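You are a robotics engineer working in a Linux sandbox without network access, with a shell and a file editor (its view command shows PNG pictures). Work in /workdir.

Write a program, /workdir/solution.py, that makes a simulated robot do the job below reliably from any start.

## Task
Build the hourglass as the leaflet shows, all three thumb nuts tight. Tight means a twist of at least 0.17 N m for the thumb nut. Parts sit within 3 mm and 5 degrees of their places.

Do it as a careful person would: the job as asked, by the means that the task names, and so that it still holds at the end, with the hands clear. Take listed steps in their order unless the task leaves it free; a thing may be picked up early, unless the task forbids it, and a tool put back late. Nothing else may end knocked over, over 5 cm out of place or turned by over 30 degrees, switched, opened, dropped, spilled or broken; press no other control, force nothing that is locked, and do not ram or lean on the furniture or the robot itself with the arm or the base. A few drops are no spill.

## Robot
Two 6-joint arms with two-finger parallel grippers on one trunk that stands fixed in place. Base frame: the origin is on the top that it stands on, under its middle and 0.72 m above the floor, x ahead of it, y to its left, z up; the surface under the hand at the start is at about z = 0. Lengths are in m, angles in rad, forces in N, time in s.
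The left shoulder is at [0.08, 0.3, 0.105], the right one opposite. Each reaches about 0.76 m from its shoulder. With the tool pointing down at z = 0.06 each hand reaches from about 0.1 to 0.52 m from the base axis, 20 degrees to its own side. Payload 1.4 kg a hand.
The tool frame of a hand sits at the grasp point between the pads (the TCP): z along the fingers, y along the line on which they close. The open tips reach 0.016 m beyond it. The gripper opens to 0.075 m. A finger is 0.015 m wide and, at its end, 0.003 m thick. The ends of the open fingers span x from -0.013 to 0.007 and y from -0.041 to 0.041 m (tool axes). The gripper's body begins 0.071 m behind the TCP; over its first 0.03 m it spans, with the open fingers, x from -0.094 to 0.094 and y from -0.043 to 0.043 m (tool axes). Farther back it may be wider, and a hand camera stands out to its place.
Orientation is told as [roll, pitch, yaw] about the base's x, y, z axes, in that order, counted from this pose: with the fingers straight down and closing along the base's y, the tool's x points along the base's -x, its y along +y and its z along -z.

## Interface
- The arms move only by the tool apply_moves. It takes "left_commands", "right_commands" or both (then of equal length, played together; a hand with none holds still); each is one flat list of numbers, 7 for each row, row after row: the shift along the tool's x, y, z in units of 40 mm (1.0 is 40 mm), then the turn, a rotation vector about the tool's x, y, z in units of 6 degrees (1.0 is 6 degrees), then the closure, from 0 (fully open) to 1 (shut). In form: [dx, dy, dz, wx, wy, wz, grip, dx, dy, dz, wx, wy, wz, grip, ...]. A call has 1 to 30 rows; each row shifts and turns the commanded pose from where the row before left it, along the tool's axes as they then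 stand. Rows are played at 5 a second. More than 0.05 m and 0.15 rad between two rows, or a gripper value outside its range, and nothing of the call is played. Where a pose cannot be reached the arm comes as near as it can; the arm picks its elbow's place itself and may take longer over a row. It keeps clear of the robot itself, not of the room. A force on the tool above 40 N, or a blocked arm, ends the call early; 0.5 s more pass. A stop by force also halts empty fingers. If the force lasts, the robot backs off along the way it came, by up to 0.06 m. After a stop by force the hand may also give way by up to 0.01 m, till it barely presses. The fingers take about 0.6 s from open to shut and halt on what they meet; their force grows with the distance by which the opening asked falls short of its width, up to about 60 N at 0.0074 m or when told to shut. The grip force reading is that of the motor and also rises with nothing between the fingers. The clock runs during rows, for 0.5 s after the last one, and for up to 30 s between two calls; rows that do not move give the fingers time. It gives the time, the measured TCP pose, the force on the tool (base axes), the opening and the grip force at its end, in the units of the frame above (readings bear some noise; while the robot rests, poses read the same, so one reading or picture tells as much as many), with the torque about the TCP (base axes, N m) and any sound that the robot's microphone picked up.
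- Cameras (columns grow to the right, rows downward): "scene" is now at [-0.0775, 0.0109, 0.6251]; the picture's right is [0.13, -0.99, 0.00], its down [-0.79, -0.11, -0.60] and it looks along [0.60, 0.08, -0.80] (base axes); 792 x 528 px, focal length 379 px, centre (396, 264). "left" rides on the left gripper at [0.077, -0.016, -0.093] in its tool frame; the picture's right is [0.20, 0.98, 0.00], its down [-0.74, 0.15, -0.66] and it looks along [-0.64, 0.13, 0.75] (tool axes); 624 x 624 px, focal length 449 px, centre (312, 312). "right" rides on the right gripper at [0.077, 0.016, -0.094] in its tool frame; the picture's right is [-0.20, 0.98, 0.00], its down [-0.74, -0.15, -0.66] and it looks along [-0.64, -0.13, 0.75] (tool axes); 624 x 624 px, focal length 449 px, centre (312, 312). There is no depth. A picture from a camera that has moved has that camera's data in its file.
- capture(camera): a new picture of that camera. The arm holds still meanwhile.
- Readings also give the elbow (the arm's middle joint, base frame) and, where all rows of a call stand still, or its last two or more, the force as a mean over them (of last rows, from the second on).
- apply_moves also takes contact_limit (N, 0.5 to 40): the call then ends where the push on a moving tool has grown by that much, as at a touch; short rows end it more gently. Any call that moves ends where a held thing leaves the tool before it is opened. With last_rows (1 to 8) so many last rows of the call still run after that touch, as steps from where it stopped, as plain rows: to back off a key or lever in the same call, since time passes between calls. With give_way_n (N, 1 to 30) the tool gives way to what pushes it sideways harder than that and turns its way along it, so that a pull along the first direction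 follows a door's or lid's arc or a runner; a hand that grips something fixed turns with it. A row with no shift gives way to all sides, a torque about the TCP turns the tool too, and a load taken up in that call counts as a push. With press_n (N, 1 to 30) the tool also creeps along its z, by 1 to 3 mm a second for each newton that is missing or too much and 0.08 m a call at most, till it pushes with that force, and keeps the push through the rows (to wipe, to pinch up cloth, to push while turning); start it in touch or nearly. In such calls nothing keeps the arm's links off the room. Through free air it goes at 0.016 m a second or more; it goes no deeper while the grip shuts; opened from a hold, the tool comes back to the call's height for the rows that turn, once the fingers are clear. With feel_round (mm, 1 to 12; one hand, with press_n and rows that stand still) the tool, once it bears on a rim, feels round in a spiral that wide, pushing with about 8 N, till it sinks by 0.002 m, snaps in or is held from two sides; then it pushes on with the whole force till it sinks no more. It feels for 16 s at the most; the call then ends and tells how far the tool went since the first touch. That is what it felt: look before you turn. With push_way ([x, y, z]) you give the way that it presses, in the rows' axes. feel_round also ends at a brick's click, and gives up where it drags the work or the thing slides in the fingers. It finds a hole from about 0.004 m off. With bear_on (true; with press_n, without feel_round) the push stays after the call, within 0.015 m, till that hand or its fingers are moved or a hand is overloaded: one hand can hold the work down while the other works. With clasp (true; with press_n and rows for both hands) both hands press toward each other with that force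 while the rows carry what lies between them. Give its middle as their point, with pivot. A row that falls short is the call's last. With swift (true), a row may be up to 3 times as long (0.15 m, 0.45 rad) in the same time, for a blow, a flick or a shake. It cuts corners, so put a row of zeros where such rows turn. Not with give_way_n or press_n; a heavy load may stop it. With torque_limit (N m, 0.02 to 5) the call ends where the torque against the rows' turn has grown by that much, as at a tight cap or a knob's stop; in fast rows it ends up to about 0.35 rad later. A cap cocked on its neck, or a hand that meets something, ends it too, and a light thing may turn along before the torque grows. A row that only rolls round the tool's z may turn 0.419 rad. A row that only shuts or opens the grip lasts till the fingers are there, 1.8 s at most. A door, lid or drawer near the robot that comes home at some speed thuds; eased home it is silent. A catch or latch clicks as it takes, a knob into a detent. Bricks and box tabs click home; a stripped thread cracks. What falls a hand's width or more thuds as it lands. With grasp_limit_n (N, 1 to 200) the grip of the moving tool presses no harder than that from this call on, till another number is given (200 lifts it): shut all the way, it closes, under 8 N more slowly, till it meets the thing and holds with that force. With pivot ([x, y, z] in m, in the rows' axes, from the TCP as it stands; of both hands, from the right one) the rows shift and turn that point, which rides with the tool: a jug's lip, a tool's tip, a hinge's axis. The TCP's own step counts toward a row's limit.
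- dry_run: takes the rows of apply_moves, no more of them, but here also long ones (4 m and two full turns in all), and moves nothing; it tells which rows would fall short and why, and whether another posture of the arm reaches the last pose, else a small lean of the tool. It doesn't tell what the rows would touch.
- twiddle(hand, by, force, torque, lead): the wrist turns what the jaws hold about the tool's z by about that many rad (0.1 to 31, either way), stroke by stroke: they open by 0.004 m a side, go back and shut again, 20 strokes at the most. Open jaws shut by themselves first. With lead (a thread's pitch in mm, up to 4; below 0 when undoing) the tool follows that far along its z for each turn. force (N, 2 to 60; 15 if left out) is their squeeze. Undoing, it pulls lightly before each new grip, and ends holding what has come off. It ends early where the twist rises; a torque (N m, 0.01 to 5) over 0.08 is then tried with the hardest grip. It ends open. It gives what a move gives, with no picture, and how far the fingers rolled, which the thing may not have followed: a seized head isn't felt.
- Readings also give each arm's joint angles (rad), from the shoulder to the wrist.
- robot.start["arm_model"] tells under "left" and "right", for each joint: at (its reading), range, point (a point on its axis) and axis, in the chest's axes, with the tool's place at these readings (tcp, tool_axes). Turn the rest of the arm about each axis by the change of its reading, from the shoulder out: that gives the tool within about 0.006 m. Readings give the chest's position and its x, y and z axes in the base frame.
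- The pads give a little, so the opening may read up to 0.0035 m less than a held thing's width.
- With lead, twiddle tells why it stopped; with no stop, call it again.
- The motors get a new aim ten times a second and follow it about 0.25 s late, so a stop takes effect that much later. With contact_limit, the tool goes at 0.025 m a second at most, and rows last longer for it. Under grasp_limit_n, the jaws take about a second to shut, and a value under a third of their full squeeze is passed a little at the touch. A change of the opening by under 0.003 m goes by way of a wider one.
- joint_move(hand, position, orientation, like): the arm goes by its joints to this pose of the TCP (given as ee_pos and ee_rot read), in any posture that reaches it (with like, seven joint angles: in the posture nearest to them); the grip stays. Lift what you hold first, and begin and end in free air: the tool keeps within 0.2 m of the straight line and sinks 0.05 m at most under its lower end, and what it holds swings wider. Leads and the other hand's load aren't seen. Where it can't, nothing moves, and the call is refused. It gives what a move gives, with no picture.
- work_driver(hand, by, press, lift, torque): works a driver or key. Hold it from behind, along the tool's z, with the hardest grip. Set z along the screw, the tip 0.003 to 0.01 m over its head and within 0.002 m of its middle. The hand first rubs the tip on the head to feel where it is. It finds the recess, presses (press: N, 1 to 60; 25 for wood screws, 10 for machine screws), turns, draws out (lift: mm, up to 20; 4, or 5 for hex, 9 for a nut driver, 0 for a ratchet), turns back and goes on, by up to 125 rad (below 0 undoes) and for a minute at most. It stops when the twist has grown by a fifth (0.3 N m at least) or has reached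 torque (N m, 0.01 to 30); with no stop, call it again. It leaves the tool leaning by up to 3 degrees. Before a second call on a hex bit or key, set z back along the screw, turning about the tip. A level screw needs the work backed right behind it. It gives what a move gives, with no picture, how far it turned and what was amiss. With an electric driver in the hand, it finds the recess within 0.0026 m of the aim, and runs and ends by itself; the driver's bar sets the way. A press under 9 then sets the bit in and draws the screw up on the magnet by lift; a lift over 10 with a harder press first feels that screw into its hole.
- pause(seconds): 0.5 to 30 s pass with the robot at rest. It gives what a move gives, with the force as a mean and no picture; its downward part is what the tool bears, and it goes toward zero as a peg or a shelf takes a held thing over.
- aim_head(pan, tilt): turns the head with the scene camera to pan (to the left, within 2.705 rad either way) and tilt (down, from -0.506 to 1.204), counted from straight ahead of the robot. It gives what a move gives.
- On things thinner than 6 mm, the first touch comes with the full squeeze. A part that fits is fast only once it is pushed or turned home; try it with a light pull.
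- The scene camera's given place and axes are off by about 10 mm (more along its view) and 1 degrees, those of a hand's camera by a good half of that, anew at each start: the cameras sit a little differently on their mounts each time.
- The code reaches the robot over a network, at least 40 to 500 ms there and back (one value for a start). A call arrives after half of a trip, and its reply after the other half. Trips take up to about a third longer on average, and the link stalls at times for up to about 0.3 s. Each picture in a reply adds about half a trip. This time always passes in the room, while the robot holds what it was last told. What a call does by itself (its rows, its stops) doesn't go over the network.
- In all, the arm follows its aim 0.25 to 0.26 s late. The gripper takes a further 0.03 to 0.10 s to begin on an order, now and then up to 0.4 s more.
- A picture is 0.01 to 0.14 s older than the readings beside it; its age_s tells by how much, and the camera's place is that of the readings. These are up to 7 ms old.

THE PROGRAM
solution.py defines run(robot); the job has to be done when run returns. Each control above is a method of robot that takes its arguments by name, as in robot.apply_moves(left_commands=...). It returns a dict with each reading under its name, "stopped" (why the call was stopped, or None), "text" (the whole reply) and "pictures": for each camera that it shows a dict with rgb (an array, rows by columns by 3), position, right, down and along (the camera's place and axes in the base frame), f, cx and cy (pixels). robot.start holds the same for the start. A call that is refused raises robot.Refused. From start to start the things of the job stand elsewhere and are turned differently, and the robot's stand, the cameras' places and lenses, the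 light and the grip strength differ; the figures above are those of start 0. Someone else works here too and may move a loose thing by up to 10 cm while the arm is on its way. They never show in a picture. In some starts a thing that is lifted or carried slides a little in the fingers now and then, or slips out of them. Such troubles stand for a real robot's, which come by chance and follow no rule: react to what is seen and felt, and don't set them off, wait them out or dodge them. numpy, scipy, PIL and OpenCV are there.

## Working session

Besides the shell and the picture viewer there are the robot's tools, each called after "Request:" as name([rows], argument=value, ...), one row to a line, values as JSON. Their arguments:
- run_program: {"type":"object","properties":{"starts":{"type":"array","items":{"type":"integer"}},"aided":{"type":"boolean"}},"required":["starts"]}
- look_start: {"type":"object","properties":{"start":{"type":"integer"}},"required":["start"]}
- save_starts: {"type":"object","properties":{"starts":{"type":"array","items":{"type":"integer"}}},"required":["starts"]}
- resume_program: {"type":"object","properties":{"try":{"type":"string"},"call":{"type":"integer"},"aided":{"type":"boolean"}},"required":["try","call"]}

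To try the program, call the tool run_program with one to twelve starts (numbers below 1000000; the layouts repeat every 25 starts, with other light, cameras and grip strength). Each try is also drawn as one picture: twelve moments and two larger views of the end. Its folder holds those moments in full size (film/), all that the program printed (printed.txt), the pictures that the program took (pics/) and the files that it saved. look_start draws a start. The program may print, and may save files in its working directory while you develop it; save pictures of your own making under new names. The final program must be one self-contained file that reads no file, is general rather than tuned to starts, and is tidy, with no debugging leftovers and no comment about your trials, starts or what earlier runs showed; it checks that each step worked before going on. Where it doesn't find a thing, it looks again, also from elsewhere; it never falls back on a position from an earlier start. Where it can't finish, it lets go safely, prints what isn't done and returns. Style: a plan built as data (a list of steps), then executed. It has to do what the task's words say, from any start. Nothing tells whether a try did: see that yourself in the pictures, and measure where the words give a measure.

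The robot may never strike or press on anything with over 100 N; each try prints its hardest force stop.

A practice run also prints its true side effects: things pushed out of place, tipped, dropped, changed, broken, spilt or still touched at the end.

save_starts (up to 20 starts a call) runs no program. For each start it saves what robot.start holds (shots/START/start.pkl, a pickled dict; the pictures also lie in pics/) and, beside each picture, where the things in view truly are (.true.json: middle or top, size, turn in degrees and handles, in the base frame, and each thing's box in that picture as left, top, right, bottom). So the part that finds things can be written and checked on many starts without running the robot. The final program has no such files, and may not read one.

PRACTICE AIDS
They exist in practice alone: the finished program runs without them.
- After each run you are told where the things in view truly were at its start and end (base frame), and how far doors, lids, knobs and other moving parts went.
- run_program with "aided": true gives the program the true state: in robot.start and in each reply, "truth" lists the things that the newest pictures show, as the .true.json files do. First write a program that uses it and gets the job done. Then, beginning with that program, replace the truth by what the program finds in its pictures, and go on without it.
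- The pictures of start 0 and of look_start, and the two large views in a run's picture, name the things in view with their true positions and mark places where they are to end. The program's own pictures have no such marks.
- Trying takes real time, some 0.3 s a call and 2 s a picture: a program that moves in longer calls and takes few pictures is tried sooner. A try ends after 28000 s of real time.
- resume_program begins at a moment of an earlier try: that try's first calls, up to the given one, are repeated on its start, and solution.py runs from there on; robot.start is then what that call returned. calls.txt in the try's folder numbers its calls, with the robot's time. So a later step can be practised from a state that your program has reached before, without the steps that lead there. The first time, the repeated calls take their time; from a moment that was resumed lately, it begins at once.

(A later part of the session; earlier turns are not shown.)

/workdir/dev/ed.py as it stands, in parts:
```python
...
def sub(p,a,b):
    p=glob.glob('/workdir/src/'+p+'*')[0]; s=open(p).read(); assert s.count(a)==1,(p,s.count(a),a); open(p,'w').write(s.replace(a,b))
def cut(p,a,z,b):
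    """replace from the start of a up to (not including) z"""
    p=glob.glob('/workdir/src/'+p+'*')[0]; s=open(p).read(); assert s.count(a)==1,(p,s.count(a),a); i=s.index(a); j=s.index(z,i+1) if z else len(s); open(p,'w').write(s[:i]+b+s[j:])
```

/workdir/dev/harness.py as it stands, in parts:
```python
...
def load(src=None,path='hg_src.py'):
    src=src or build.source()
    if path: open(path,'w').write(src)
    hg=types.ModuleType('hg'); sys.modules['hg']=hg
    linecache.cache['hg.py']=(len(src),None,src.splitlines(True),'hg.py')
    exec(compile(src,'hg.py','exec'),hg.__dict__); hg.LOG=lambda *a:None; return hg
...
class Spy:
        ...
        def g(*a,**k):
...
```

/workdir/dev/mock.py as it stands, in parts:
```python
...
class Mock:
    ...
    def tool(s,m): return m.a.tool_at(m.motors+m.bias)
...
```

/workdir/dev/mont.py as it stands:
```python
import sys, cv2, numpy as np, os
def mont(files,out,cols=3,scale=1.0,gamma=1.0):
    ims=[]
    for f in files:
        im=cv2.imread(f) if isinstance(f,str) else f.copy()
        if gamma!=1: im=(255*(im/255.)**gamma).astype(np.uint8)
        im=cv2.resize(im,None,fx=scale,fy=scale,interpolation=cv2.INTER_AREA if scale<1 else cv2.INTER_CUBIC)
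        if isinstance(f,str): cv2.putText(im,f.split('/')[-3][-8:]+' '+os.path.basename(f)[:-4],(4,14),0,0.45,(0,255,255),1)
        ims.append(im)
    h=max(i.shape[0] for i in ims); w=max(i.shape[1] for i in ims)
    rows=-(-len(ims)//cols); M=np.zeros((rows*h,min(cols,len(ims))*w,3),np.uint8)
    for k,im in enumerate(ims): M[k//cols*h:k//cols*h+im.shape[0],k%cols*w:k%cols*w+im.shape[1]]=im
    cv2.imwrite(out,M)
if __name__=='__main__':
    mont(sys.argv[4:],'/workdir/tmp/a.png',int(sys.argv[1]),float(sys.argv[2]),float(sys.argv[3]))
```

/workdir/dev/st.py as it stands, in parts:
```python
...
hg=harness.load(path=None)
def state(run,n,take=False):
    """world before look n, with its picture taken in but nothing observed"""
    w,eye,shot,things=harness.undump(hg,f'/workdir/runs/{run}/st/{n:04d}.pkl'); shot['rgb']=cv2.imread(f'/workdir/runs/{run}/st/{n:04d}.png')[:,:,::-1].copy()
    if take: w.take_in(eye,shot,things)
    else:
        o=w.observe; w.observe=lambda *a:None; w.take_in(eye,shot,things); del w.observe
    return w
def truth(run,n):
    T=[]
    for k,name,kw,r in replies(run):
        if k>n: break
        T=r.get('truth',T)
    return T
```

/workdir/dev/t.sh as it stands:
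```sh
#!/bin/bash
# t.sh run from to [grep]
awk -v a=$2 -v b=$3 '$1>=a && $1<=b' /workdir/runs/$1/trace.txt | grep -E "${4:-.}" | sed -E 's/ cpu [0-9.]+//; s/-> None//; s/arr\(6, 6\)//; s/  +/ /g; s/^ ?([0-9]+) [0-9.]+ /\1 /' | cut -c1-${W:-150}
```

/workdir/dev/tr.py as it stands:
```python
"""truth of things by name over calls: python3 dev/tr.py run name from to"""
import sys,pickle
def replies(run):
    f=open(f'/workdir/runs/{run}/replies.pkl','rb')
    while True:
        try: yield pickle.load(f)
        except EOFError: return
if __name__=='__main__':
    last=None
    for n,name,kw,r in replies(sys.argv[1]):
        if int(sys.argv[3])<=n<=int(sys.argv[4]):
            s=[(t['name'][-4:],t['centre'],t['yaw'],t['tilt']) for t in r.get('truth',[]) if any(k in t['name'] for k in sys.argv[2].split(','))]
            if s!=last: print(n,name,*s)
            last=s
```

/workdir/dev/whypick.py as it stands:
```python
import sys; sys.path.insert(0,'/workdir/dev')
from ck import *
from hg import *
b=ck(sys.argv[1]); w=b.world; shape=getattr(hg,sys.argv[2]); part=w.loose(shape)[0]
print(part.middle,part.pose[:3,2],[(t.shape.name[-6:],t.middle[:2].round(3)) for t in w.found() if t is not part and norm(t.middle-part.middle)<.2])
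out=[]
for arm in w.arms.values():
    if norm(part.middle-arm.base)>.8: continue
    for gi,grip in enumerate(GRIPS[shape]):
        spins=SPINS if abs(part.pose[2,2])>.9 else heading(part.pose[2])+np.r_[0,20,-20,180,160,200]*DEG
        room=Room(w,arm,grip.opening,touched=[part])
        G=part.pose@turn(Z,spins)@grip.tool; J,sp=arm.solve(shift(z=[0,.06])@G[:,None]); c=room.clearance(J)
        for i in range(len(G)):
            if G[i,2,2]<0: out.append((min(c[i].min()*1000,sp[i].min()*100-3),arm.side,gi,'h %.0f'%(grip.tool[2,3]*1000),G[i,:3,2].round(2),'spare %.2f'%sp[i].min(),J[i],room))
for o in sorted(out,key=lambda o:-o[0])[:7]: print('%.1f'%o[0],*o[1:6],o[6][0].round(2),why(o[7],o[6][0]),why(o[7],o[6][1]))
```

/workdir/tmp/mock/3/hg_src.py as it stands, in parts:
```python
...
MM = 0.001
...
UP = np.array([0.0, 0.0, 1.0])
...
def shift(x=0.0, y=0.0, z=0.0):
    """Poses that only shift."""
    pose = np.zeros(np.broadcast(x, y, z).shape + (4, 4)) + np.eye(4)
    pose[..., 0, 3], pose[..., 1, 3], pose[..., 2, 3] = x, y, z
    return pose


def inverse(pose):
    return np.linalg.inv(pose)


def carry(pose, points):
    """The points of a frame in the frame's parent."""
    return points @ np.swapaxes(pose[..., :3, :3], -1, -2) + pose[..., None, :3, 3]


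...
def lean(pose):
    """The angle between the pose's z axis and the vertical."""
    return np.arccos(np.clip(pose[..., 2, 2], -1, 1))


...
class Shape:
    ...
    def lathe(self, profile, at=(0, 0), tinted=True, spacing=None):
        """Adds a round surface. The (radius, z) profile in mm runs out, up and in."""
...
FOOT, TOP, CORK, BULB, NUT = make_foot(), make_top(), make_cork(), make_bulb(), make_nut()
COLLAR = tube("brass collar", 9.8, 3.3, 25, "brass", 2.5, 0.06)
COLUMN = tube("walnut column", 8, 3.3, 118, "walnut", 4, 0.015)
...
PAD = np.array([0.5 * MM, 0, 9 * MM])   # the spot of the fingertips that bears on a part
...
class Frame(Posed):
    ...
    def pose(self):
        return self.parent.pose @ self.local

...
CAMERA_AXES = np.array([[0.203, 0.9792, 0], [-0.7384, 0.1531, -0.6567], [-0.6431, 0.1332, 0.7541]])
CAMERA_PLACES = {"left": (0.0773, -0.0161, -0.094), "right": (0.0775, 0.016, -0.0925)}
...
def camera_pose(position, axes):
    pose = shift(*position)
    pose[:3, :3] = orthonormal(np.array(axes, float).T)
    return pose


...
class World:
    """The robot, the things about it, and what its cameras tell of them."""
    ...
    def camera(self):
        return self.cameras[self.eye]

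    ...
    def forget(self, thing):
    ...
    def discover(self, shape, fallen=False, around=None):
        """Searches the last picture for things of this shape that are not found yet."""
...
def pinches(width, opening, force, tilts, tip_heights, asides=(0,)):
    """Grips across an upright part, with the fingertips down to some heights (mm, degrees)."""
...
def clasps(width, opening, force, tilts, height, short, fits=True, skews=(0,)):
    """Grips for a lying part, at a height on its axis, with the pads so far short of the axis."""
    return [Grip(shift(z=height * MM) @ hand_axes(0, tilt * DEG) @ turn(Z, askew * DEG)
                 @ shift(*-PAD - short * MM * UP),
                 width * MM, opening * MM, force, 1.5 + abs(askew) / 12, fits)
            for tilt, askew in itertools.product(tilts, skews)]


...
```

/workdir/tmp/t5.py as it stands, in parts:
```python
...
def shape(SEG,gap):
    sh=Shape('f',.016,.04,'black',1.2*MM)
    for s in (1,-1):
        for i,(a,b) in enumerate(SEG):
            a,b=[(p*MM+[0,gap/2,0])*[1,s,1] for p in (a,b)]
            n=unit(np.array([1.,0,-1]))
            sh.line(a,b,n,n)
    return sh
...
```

View /workdir/tmp/a.png

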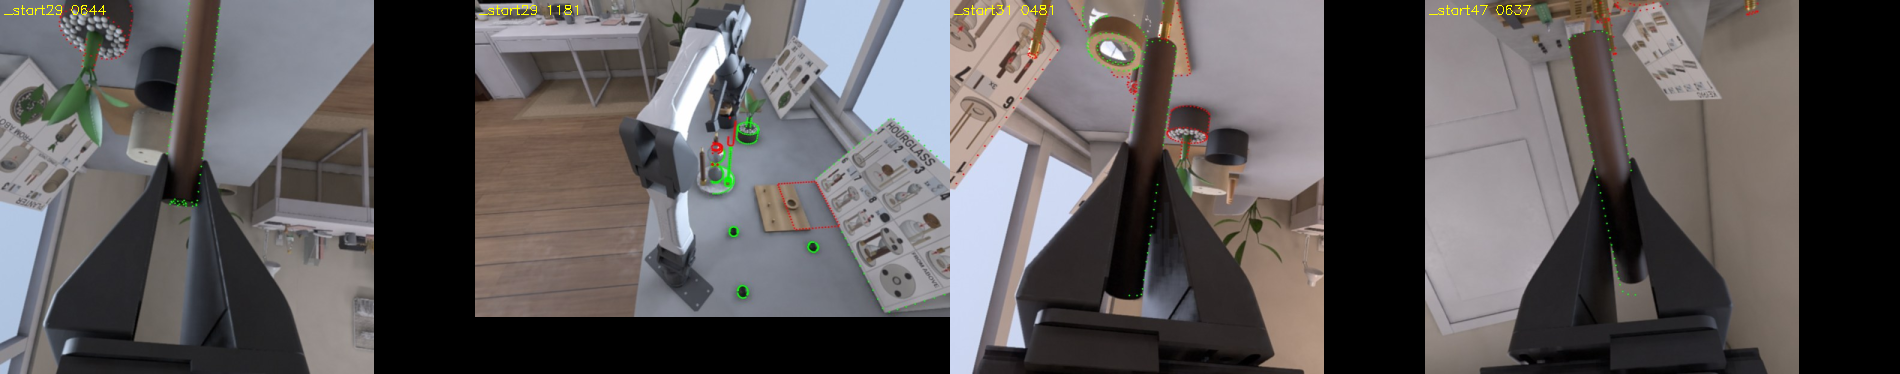

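```bash
cd /workdir; ls runs/015_start28/ck | tail -3; timeout 280 python3 dev/whypick.py 'runs/015_start28/ck/*_4.pkl' CORK 2>&1 | cut -c1-200 | tail -12; W=220 dev/t.sh 015_start42 0 180 "discover bulb.*\[|forget bulb" | cut -c1-120; cat dev/st.py dev/ck.py
```

```text
0182_4.pkl
0192_4.pkl
0202_4.pkl
[0.649 0.51  0.006] [-0. -0.  1.] [('plant', array([0.724, 0.426]))]
-8.7 left 9 h 19 [ 0.7  -0.12 -0.71] spare 0.13 [0.43 1.04 0.82 0.59 0.41 0.45] ['palm/ball -4.8', 'tip/table 2.5', 'tip/table 2.5', 'finger/ball -8.2'] ['palm/ball 3.1', 'tip/ball 5.9', 'finger/ball 
-19.6 left 9 h 19 [ 0.71  0.   -0.71] spare 0.55 [0.4  0.98 0.96 0.46 0.28 0.29] ['palm/ball -7.5', 'tip/table 2.5', 'tip/table 2.5', 'finger/ball -19.6'] ['palm/ball 0.0', 'tip/ball 6.9', 'finger/bal
-24.6 left 9 h 19 [ 0.66  0.24 -0.71] spare 0.83 [ 0.34  0.93  1.05  0.38 -0.01 -0.01] ['palm/ball -16.8', 'tip/table 2.5', 'tip/table 2.5', 'finger/ball -24.6'] ['palm/ball -2.1', 'tip/ball 4.8', 'fi
-24.9 left 9 h 19 [ 0.54  0.45 -0.71] spare 0.52 [ 0.28  0.98  0.95  0.47 -0.29 -0.3 ] ['link/ball -12.1', 'palm/ball -13.9', 'palm/ball 11.8', 'tip/table 2.5', 'tip/table 2.5', 'finger/ball -24.9'] [
-25.1 left 9 h 19 [ 0.7   0.12 -0.71] spare 0.79 [0.37 0.94 1.03 0.4  0.14 0.14] ['palm/ball -13.6', 'tip/table 2.5', 'tip/table 2.5', 'finger/ball -22.1'] ['palm/ball 0.4', 'tip/ball 7.3', 'finger/ba
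-27.1 left 8 h 19 [ 0.64  0.   -0.77] spare -0.24 [0.39 1.09 0.69 0.7  0.25 0.3 ] ['palm/ball -17.6', 'tip/table 2.5', 'tip/table 2.5', 'finger/ball -25.6'] ['palm/ball -6.9', 'tip/ball 8.6', 'finger/
-27.1 left 8 h 19 [ 0.56  0.32 -0.77] spare -0.03 [ 0.32  1.05  0.78  0.63 -0.13 -0.16] ['link/ball -0.4', 'palm/ball -16.1', 'tip/table 2.5', 'tip/table 2.5', 'finger/ball -27.1'] ['palm/ball -11.7',
14 discover bulb True None [654. 164. 56.](-41,-2,29 t47/90)
16 forget bulb calls 0
16 discover bulb True None [645. 164. 62.](-50,-2,35 t44/90)
111 forget bulb calls 0
129 discover bulb True None [644. 145. 66.](-51,-21,39 t40/90)
140 forget bulb calls 0
144 discover bulb True None [649. 144. 52.](-46,-22,25 t48/90)
154 forget bulb calls 0
159 discover bulb True None [691. 139. 47.](-4,-27,20 t59/90)
172 forget bulb calls 0
172 discover bulb True [0.691 0.139 0.047]
177 discover bulb True None [707. 145. 29.](12,-21,2 t87/90)
import sys, glob; sys.path.insert(0,'/workdir/dev')
import harness, numpy as np, cv2
from tr import replies
hg=harness.load(path=None)
def state(run,n,take=False):
    """world before look n, with its picture taken in but nothing observed"""
    w,eye,shot,things=harness.undump(hg,f'/workdir/runs/{run}/st/{n:04d}.pkl'); shot['rgb']=cv2.imread(f'/workdir/runs/{run}/st/{n:04d}.png')[:,:,::-1].copy()
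    if take: w.take_in(eye,shot,things)
    else:
        o=w.observe; w.observe=lambda *a:None; w.take_in(eye,shot,things); del w.observe
    return w
def truth(run,n):
    T=[]
    for k,name,kw,r in replies(run):
        if k>n: break
        T=r.get('truth',T)
    return T
import sys, glob; sys.path.insert(0,'/workdir/dev')
import harness, numpy as np
hg=harness.load(path=None)
def ck(pattern):
    b,k,n=harness.undump(hg,sorted(glob.glob(pattern))[0]); return b
def why(room,joints):
    """clearance by part for one posture"""
    from hg import link_frames,carry,gap_to_balls,TOOL,inverse,PADDING,shift
    f=link_frames(room.arm.base,joints.reshape(-1,6)); out=[]
    for name,link,local,solid in room.parts:
        P=f[:,link]@local; c=carry(P,solid.corners); g={'ball':gap_to_balls(solid,P,room.balls[name])[0],'wall':(c@room.wall[:3]+room.wall[3]).min()}
        if link>1: g['table']=c[...,2].min()
        k=min(g,key=g.get)
        if g[k]<.012: out.append('%s/%s %.1f'%(name,k,g[k]*1000))
    g=room.arm.guard_gaps(joints.reshape(-1,6)-room.arm.errors[0])[0]
    if g<.012: out.append('guard %.1f'%(g*1000))
    return out
```

```bash
cd /workdir; W=200 dev/t.sh 015_start28 178 215 "look|view" | cut -c1-130 | head -12; python3 dev/mont.py 3 0.8 1 $(ls runs/015_start28/ov/018*.jpg | head -1) $(ls runs/015_start28/ov/019*.jpg | head -1) runs/015_start42/ov/0016.jpg runs/015_start42/ov/0129.jpg runs/015_start42/ov/0144.jpg runs/015_start42/ov/0177.jpg
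```

```text
180 look left colu(16,-20,0) ring(24,-20,-0)
182 view left [0.649 0.51 0.006] 0.25 ring []
185 look left boar plan(20,-30,0) colu(16,-20,0) ring(24,-20,-0)
185 view left [0.649 0.51 0.006] 0.25 ring [[0.479 0.57 0.276]]
190 look left plan(20,-30,0) ring(24,-20,-0)
192 view left [0.649 0.51 0.006] 0.25 ring []
195 look left ring(24,-20,-0)
195 view left [0.649 0.51 0.006] 0.25 ring [[0.58 0.353 0.282]]
200 look left colu(16,-20,0) ring(24,-20,-0)
202 view left [0.649 0.51 0.006] 0.25 ring []
205 look left boar plan(20,-30,0) colu(16,-20,0) ring(24,-20,-0)
205 view left [0.649 0.51 0.006] 0.25 ring [[0.478 0.571 0.275]]
```

View /workdir/tmp/a.png

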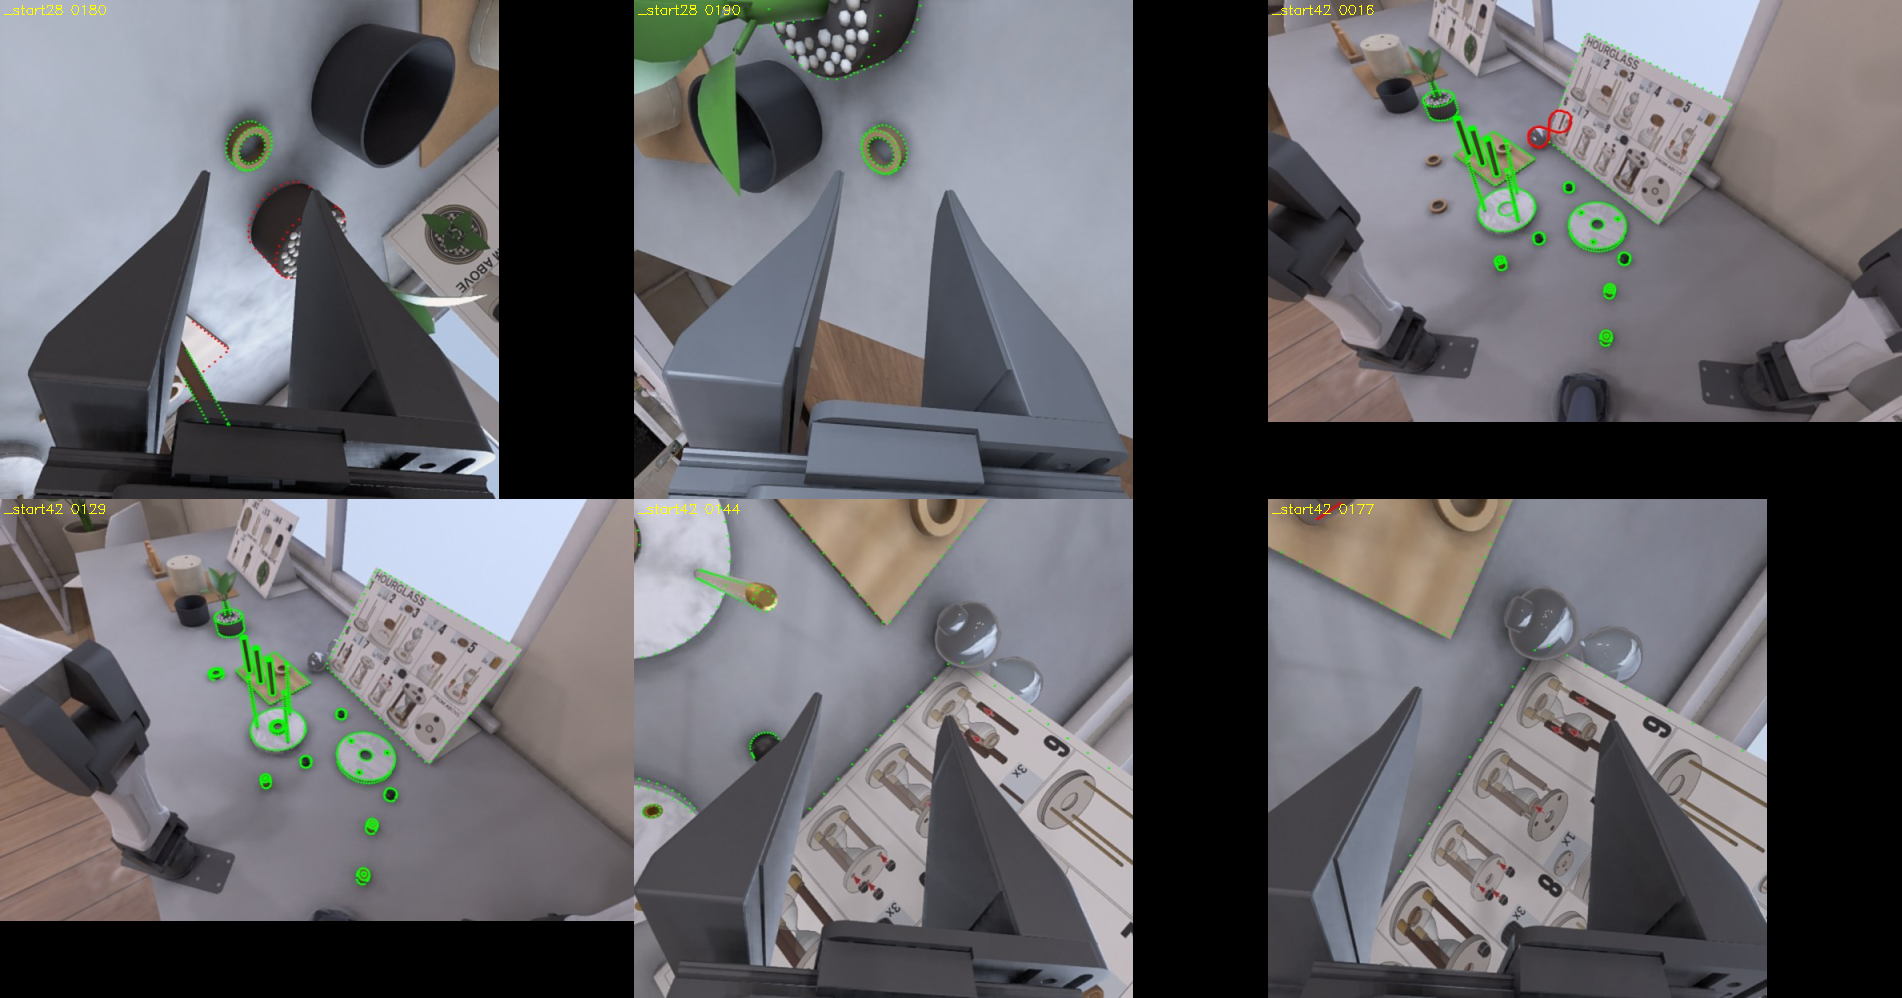

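```bash
cd /workdir; cat > dev/bulbd.py <<'E'
import sys; sys.path.insert(0,'/workdir/dev')
from st import *
import re,time
def go(run,n):
    w=state(run,n,True); w.forget(w.bulb); T=[t for t in truth(run,n+400) if 'bulb' in t['name']]
    out=[]; m=hg.World.merit
    def merit(shape,s):
        P=w.camera.pose@s.pose; v=m(shape,s); out.append('%s t%.0f sh%.2f m%.2f'%(((P@hg.shift(z=.076))[:3,3]*1000).round().astype(int),np.degrees(hg.lean(P)),s.shown,v)); return v
    w.merit=merit; c=time.process_time(); w.discover(hg.BULB,True)
    print(run[4:],n,w.eye,'%.1fs'%(time.process_time()-c),'FOUND %s t%.0f'%((w.bulb.middle*1000).round(),np.degrees(hg.lean(w.bulb.pose))) if w.bulb.found else '-','|',' ; '.join(out[:5]))
for a in sys.argv[1:]:
    run,ns=a.split(':')
    for n in ns.split(','): go(run,int(n))
E
W=100 dev/t.sh 015_start29 0 113 "discover bulb.*\[|forget bulb";  W=100 dev/t.sh 015_start37 0 113 "discover bulb.*\[|forget bulb"; python3 dev/bulbd.py 015_start42:14,16,129,144,159,172,177 | cut -c1-260
```

```text
14 discover bulb True None [507. 90. 57.](-4,-1,2 t50/54)
24 discover bulb True None [627. 161. 31.](-3,-1,4 t89/90)
start42 14 scene 11.3s FOUND [654. 164.  56.] t47 | [653 164  56] t48 sh1.00 m0.30 ; [658 165  53] t47 sh1.00 m0.38 ; [603 179  59] t48 sh1.00 m-0.01
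start42 16 scene 16.5s FOUND [645. 164.  62.] t44 | [649 165  59] t44 sh1.00 m0.32
start42 129 scene 17.9s FOUND [644. 145.  66.] t40 | [645 145  65] t40 sh1.00 m0.35
start42 144 left 8.8s FOUND [649. 144.  52.] t48 | [650 144  51] t48 sh0.90 m0.24
start42 159 left 13.3s FOUND [691. 139.  47.] t59 | [691 139  47] t59 sh0.67 m0.27Traceback (most recent call last):
  File "/workdir/dev/bulbd.py", line 13, in <module>
    for n in ns.split(','): go(run,int(n))
                            ~~^^^^^^^^^^^^
  File "/workdir/dev/bulbd.py", line 5, in go
    w=state(run,n,True); w.forget(w.bulb); T=[t for t in truth(run,n+400) if 'bulb' in t['name']]
  File "/workdir/dev/st.py", line 7, in state
    w,eye,shot,things=harness.undump(hg,f'/workdir/runs/{run}/st/{n:04d}.pkl'); shot['rgb']=cv2.imread(f'/workdir/runs/{run}/st/{n:04d}.png')[:,:,::-1].copy()
                      ~~~~~~~~~~~~~~^^^^^^^^^^^^^^^^^^^^^^^^^^^^^^^^^^^^^^^^^^
  File "/workdir/dev/harness.py", line 27, in undump
    return U(open(path,'rb')).load()
             ~~~~^^^^^^^^^^^
FileNotFoundError: [Errno 2] No such file or directory: '/workdir/runs/015_start42/st/0172.pkl'
```

```bash
cd /workdir; sed -i "s/out.append('%s t%.0f sh%.2f m%.2f'%(/out.append('g%.0f %s t%.0f sh%.2f m%.2f'%(gap(P),/; s/    out=\[\]; m=hg.World.merit/    out=[]; m=hg.World.merit\n    def gap(P):\n        b=hg.balls_of(hg.BULB,P); return 1000*(hg.LEAFLET.solids[0].distance(hg.carry(hg.inverse(w.leaflet.pose),b[:,:3]))-b[:,3])[4:].min()/" dev/bulbd.py; python3 dev/bulbd.py 015_start42:14,144,159,177 015_start29:14 015_start37:24 | cut -c1-260; ls runs/015_start29/st | head -24 | grep png | tr '\n' ' '
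```

```text
start42 14 scene 10.5s FOUND [654. 164.  56.] t47 | g8 [653 164  56] t48 sh1.00 m0.30 ; g2 [658 165  53] t47 sh1.00 m0.38 ; g77 [603 179  59] t48 sh1.00 m-0.01
start42 144 left 6.9s FOUND [649. 144.  52.] t48 | g31 [650 144  51] t48 sh0.90 m0.24
start42 159 left 10.0s FOUND [691. 139.  47.] t59 | g-24 [691 139  47] t59 sh0.67 m0.27
start42 177 left 8.8s FOUND [707. 145.  29.] t87 | g5 [708 144  26] t87 sh0.87 m0.33 ; g4 [707 145  28] t87 sh0.88 m0.32
start29 14 scene 12.7s FOUND [507.  90.  57.] t50 | g11 [508  90  57] t50 sh1.00 m0.39 ; g6 [509  90  56] t56 sh1.00 m0.37 ; g14 [509  91  54] t44 sh1.00 m0.33
start37 24 left 10.0s FOUND [627. 161.  31.] t89 | g92 [618 200  52] t61 sh0.77 m0.20 ; g24 [626 160  31] t89 sh0.90 m0.36 ; g25 [627 161  31] t90 sh0.90 m0.31
0000.png 0006.png 0008.png 0014.png 0016.png 0018.png 0021.png 0024.png 0029.png 0032.png 0035.png 0038.png 
```

```bash
cd /workdir; ls runs/015_start37 | head -20; cat runs/015_start37/printed.txt | head; python3 dev/tr.py 015_start29 board 0 2000 | cut -c1-100 | awk 'NF>2' | uniq -f2 | head; grep -h "heard" runs/01[25]*/trace.txt | sed 's/.*heard//' | sort | uniq -c; python3 - <<'E'
import sys; sys.path.insert(0,'/workdir/dev')
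from tr import replies
for n,name,kw,r in replies('015_start37'):
    if n in (153,155): print([t for t in r.get('truth',[]) if 'bulb' in t['name']])
E
```

```text
calls.txt
ck
film
film.png
hg_src.py
ov
pics
printed.txt
replies.pkl
solution.py
st
trace.txt
Stopped: no glass bulb can be taken as it lies. Not done: stand the bulb in the ring; put the other cork ring on the bulb; put a collar on rod 1; put a collar o
step 3 calls 235 t 759 cpu 397 retries 7
1 dry_run ('oard', [0.425, 0.195, 0.012], -137.0, 0)
     20 : thud
      1 : thud, thud
[{'name': 'glass bulb', 'centre': [0.631, 0.153, 0.04], 'size': [0.057, 0.054, 0.152], 'yaw': 167.0, 'tilt': 76, 'foot_top_z': [-0.013, 0.092]}]
[{'name': 'glass bulb', 'centre': [0.131, 0.587, -0.691], 'size': [0.057, 0.054, 0.152], 'yaw': 10.0, 'tilt': 89, 'foot_top_z': [-0.731, -0.652]}]
```

```bash
cd /workdir; cat dev/ed.py; cp -r src tmp/src_015; python3 - <<'E'
import sys; sys.path.insert(0,'dev')
from ed import sub,cut
# dense rod tips
sub('20','''        shape.lathe([(2.5, 20), (2.5, 184), (0, 184)], rod)
''','''        shape.lathe([(2.5, 20), (2.5, 146)], rod)
        shape.lathe([(2.5, 146), (2.5, 184), (0, 184)], rod, spacing=3.5 * MM)
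''')
# grips that keep the rod in view
sub('85','''GRIPS = {
''','''def in_view(grips):
    """Lets only such grips fit a part as show the hand's camera the rod below it."""
    depths = np.arange(0, 100, 2) * MM
    for grip in grips:
        rod = carry(inverse(grip.tool @ camera_mount("left")), -np.outer(depths, UP))
        depth = depths[(abs(rod[:, :2]) < 0.67 * rod[:, 2:]).all(1)].max(initial=0)
        grip.fits = depth >= 26 * MM
        grip.penalty += grip.fits * 8 * np.exp(-depth / (20 * MM))
    return grips


GRIPS = {
''')
cut('85','''    BULB: (pinches(24, 46, 18''','''    TOP: pinches''','''    BULB: (pinches(24, 46, 36, (20, 27, 35, 45, 60, 75), (142,))
           + clasps(56, 70, 32, (30, 45, 60, 75, 90, 105, 120, -45, -60, -75, -90), 123, -3, False)
           + clasps(56, 70, 32, (75, 90, 105, 120, 135, -60, -75, -90), 29, -3, False)
           + [grip for height in (123, 29) for grip in clasps(
               56, 70, 32, (60, 75, 90, 105, 120, -60, -75, -90, -105), height, -3, False, (-22, 22))]),
    COLLAR: in_view(pinches(19.6, 40, 20, (-15, 0, 12, 20, 27, 34, 42, 55, 65), (13,))
                    + clasps(19.6, 40, 20, (40, 60, 75, 90, 105, 125), 15, 3)),
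    COLUMN: in_view(pinches(16, 38, 20, (20, 27, 35, 45, 55), (32, 44, 58))
                    + pinches(16, 38, 20, (27, 45, 60, 75), (75, 95))
                    + clasps(16, 38, 20, (45, 60, 75, 90, 105, 125), 36, 4)
                    + clasps(16, 38, 20, (45, 60, 75, 90, 105, 125), 80, 4)),
''')
sub('85','''    NUT: (pinches(24, 44, 15, (-15, 0, 12, 17, 22, 27, 33, 45, 55), (2,))
          + clasps(24, 44, 15, (40, 60, 75, 90, 110, -135), 9, 1)),''','''    NUT: in_view(pinches(24, 44, 15, (-15, 0, 12, 17, 22, 27, 33, 45, 55), (2,))
                 + clasps(24, 44, 15, (40, 60, 75, 90, 110, -135), 9, 1)),''')
sub('60','''class Arm(Posed):''','''def camera_mount(side):
    """The pose that a hand's camera is meant to have in the tool's frame."""
    sign = 1 if side == "left" else -1
    return camera_pose(CAMERA_PLACES[side], CAMERA_AXES * [1, sign, 1] * [[sign], [1], [1]])


class Arm(Posed):''')
sub('60','''        mirror = np.array([[1, self.sign, 1]])
        self.mount = camera_pose(CAMERA_PLACES[side], CAMERA_AXES * mirror * [[self.sign], [1], [1]])
''','''        self.mount = camera_mount(side)
''')
E
python3 - <<'E'
import sys; sys.path.insert(0,'/workdir/dev')
import harness, numpy as np
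hg=harness.load(path=None)
for s in (hg.COLUMN,hg.COLLAR,hg.NUT):
    print(s.name,' '.join('%d/%d:%s'%(round(np.degrees(np.arctan2(g.tool[0,2],-g.tool[2,2]))),1000*hg.carry(g.tool,hg.PAD[None])[0,2],'%.1f'%g.penalty if g.fits else 'x') for g in hg.GRIPS[s]))
E
```

```text
import glob
def sub(p,a,b):
    p=glob.glob('/workdir/src/'+p+'*')[0]; s=open(p).read(); assert s.count(a)==1,(p,s.count(a),a); open(p,'w').write(s.replace(a,b))
def cut(p,a,z,b):
    """replace from the start of a up to (not including) z"""
    p=glob.glob('/workdir/src/'+p+'*')[0]; s=open(p).read(); assert s.count(a)==1,(p,s.count(a),a); i=s.index(a); j=s.index(z,i+1) if z else len(s); open(p,'w').write(s[:i]+b+s[j:])
walnut column 20/40:0.2 20/52:0.5 20/66:0.9 27/41:0.2 27/53:0.6 27/67:1.3 35/41:0.6 35/53:1.3 35/67:2.5 45/41:1.3 45/53:2.4 45/67:x 55/41:2.1 55/53:x 55/67:x 27/84:1.6 27/104:x 45/84:x 45/104:x 60/84:x 60/104:x 75/83:x 75/103:x 45/38:2.3 60/38:3.0 75/37:3.3 90/36:3.3 105/34:3.0 125/33:2.1 45/82:x 60/81:x 75/81:x 90/80:x 105/78:x 125/77:x
brass collar -15/21:0.8 0/20:0.5 12/21:0.3 20/21:0.2 27/22:0.1 34/22:0.3 42/22:0.6 55/22:1.1 65/21:1.4 40/17:1.7 60/16:2.0 75/15:2.2 90/15:2.2 105/14:2.0 125/13:1.7
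thumb nut -15/10:0.8 0/9:0.5 12/10:0.3 17/10:0.2 22/10:0.1 27/11:0.1 33/11:0.2 45/11:0.5 55/11:0.8 40/9:1.6 60/9:1.9 75/9:2.0 90/9:2.0 110/8:1.8 -135/8:1.6
```

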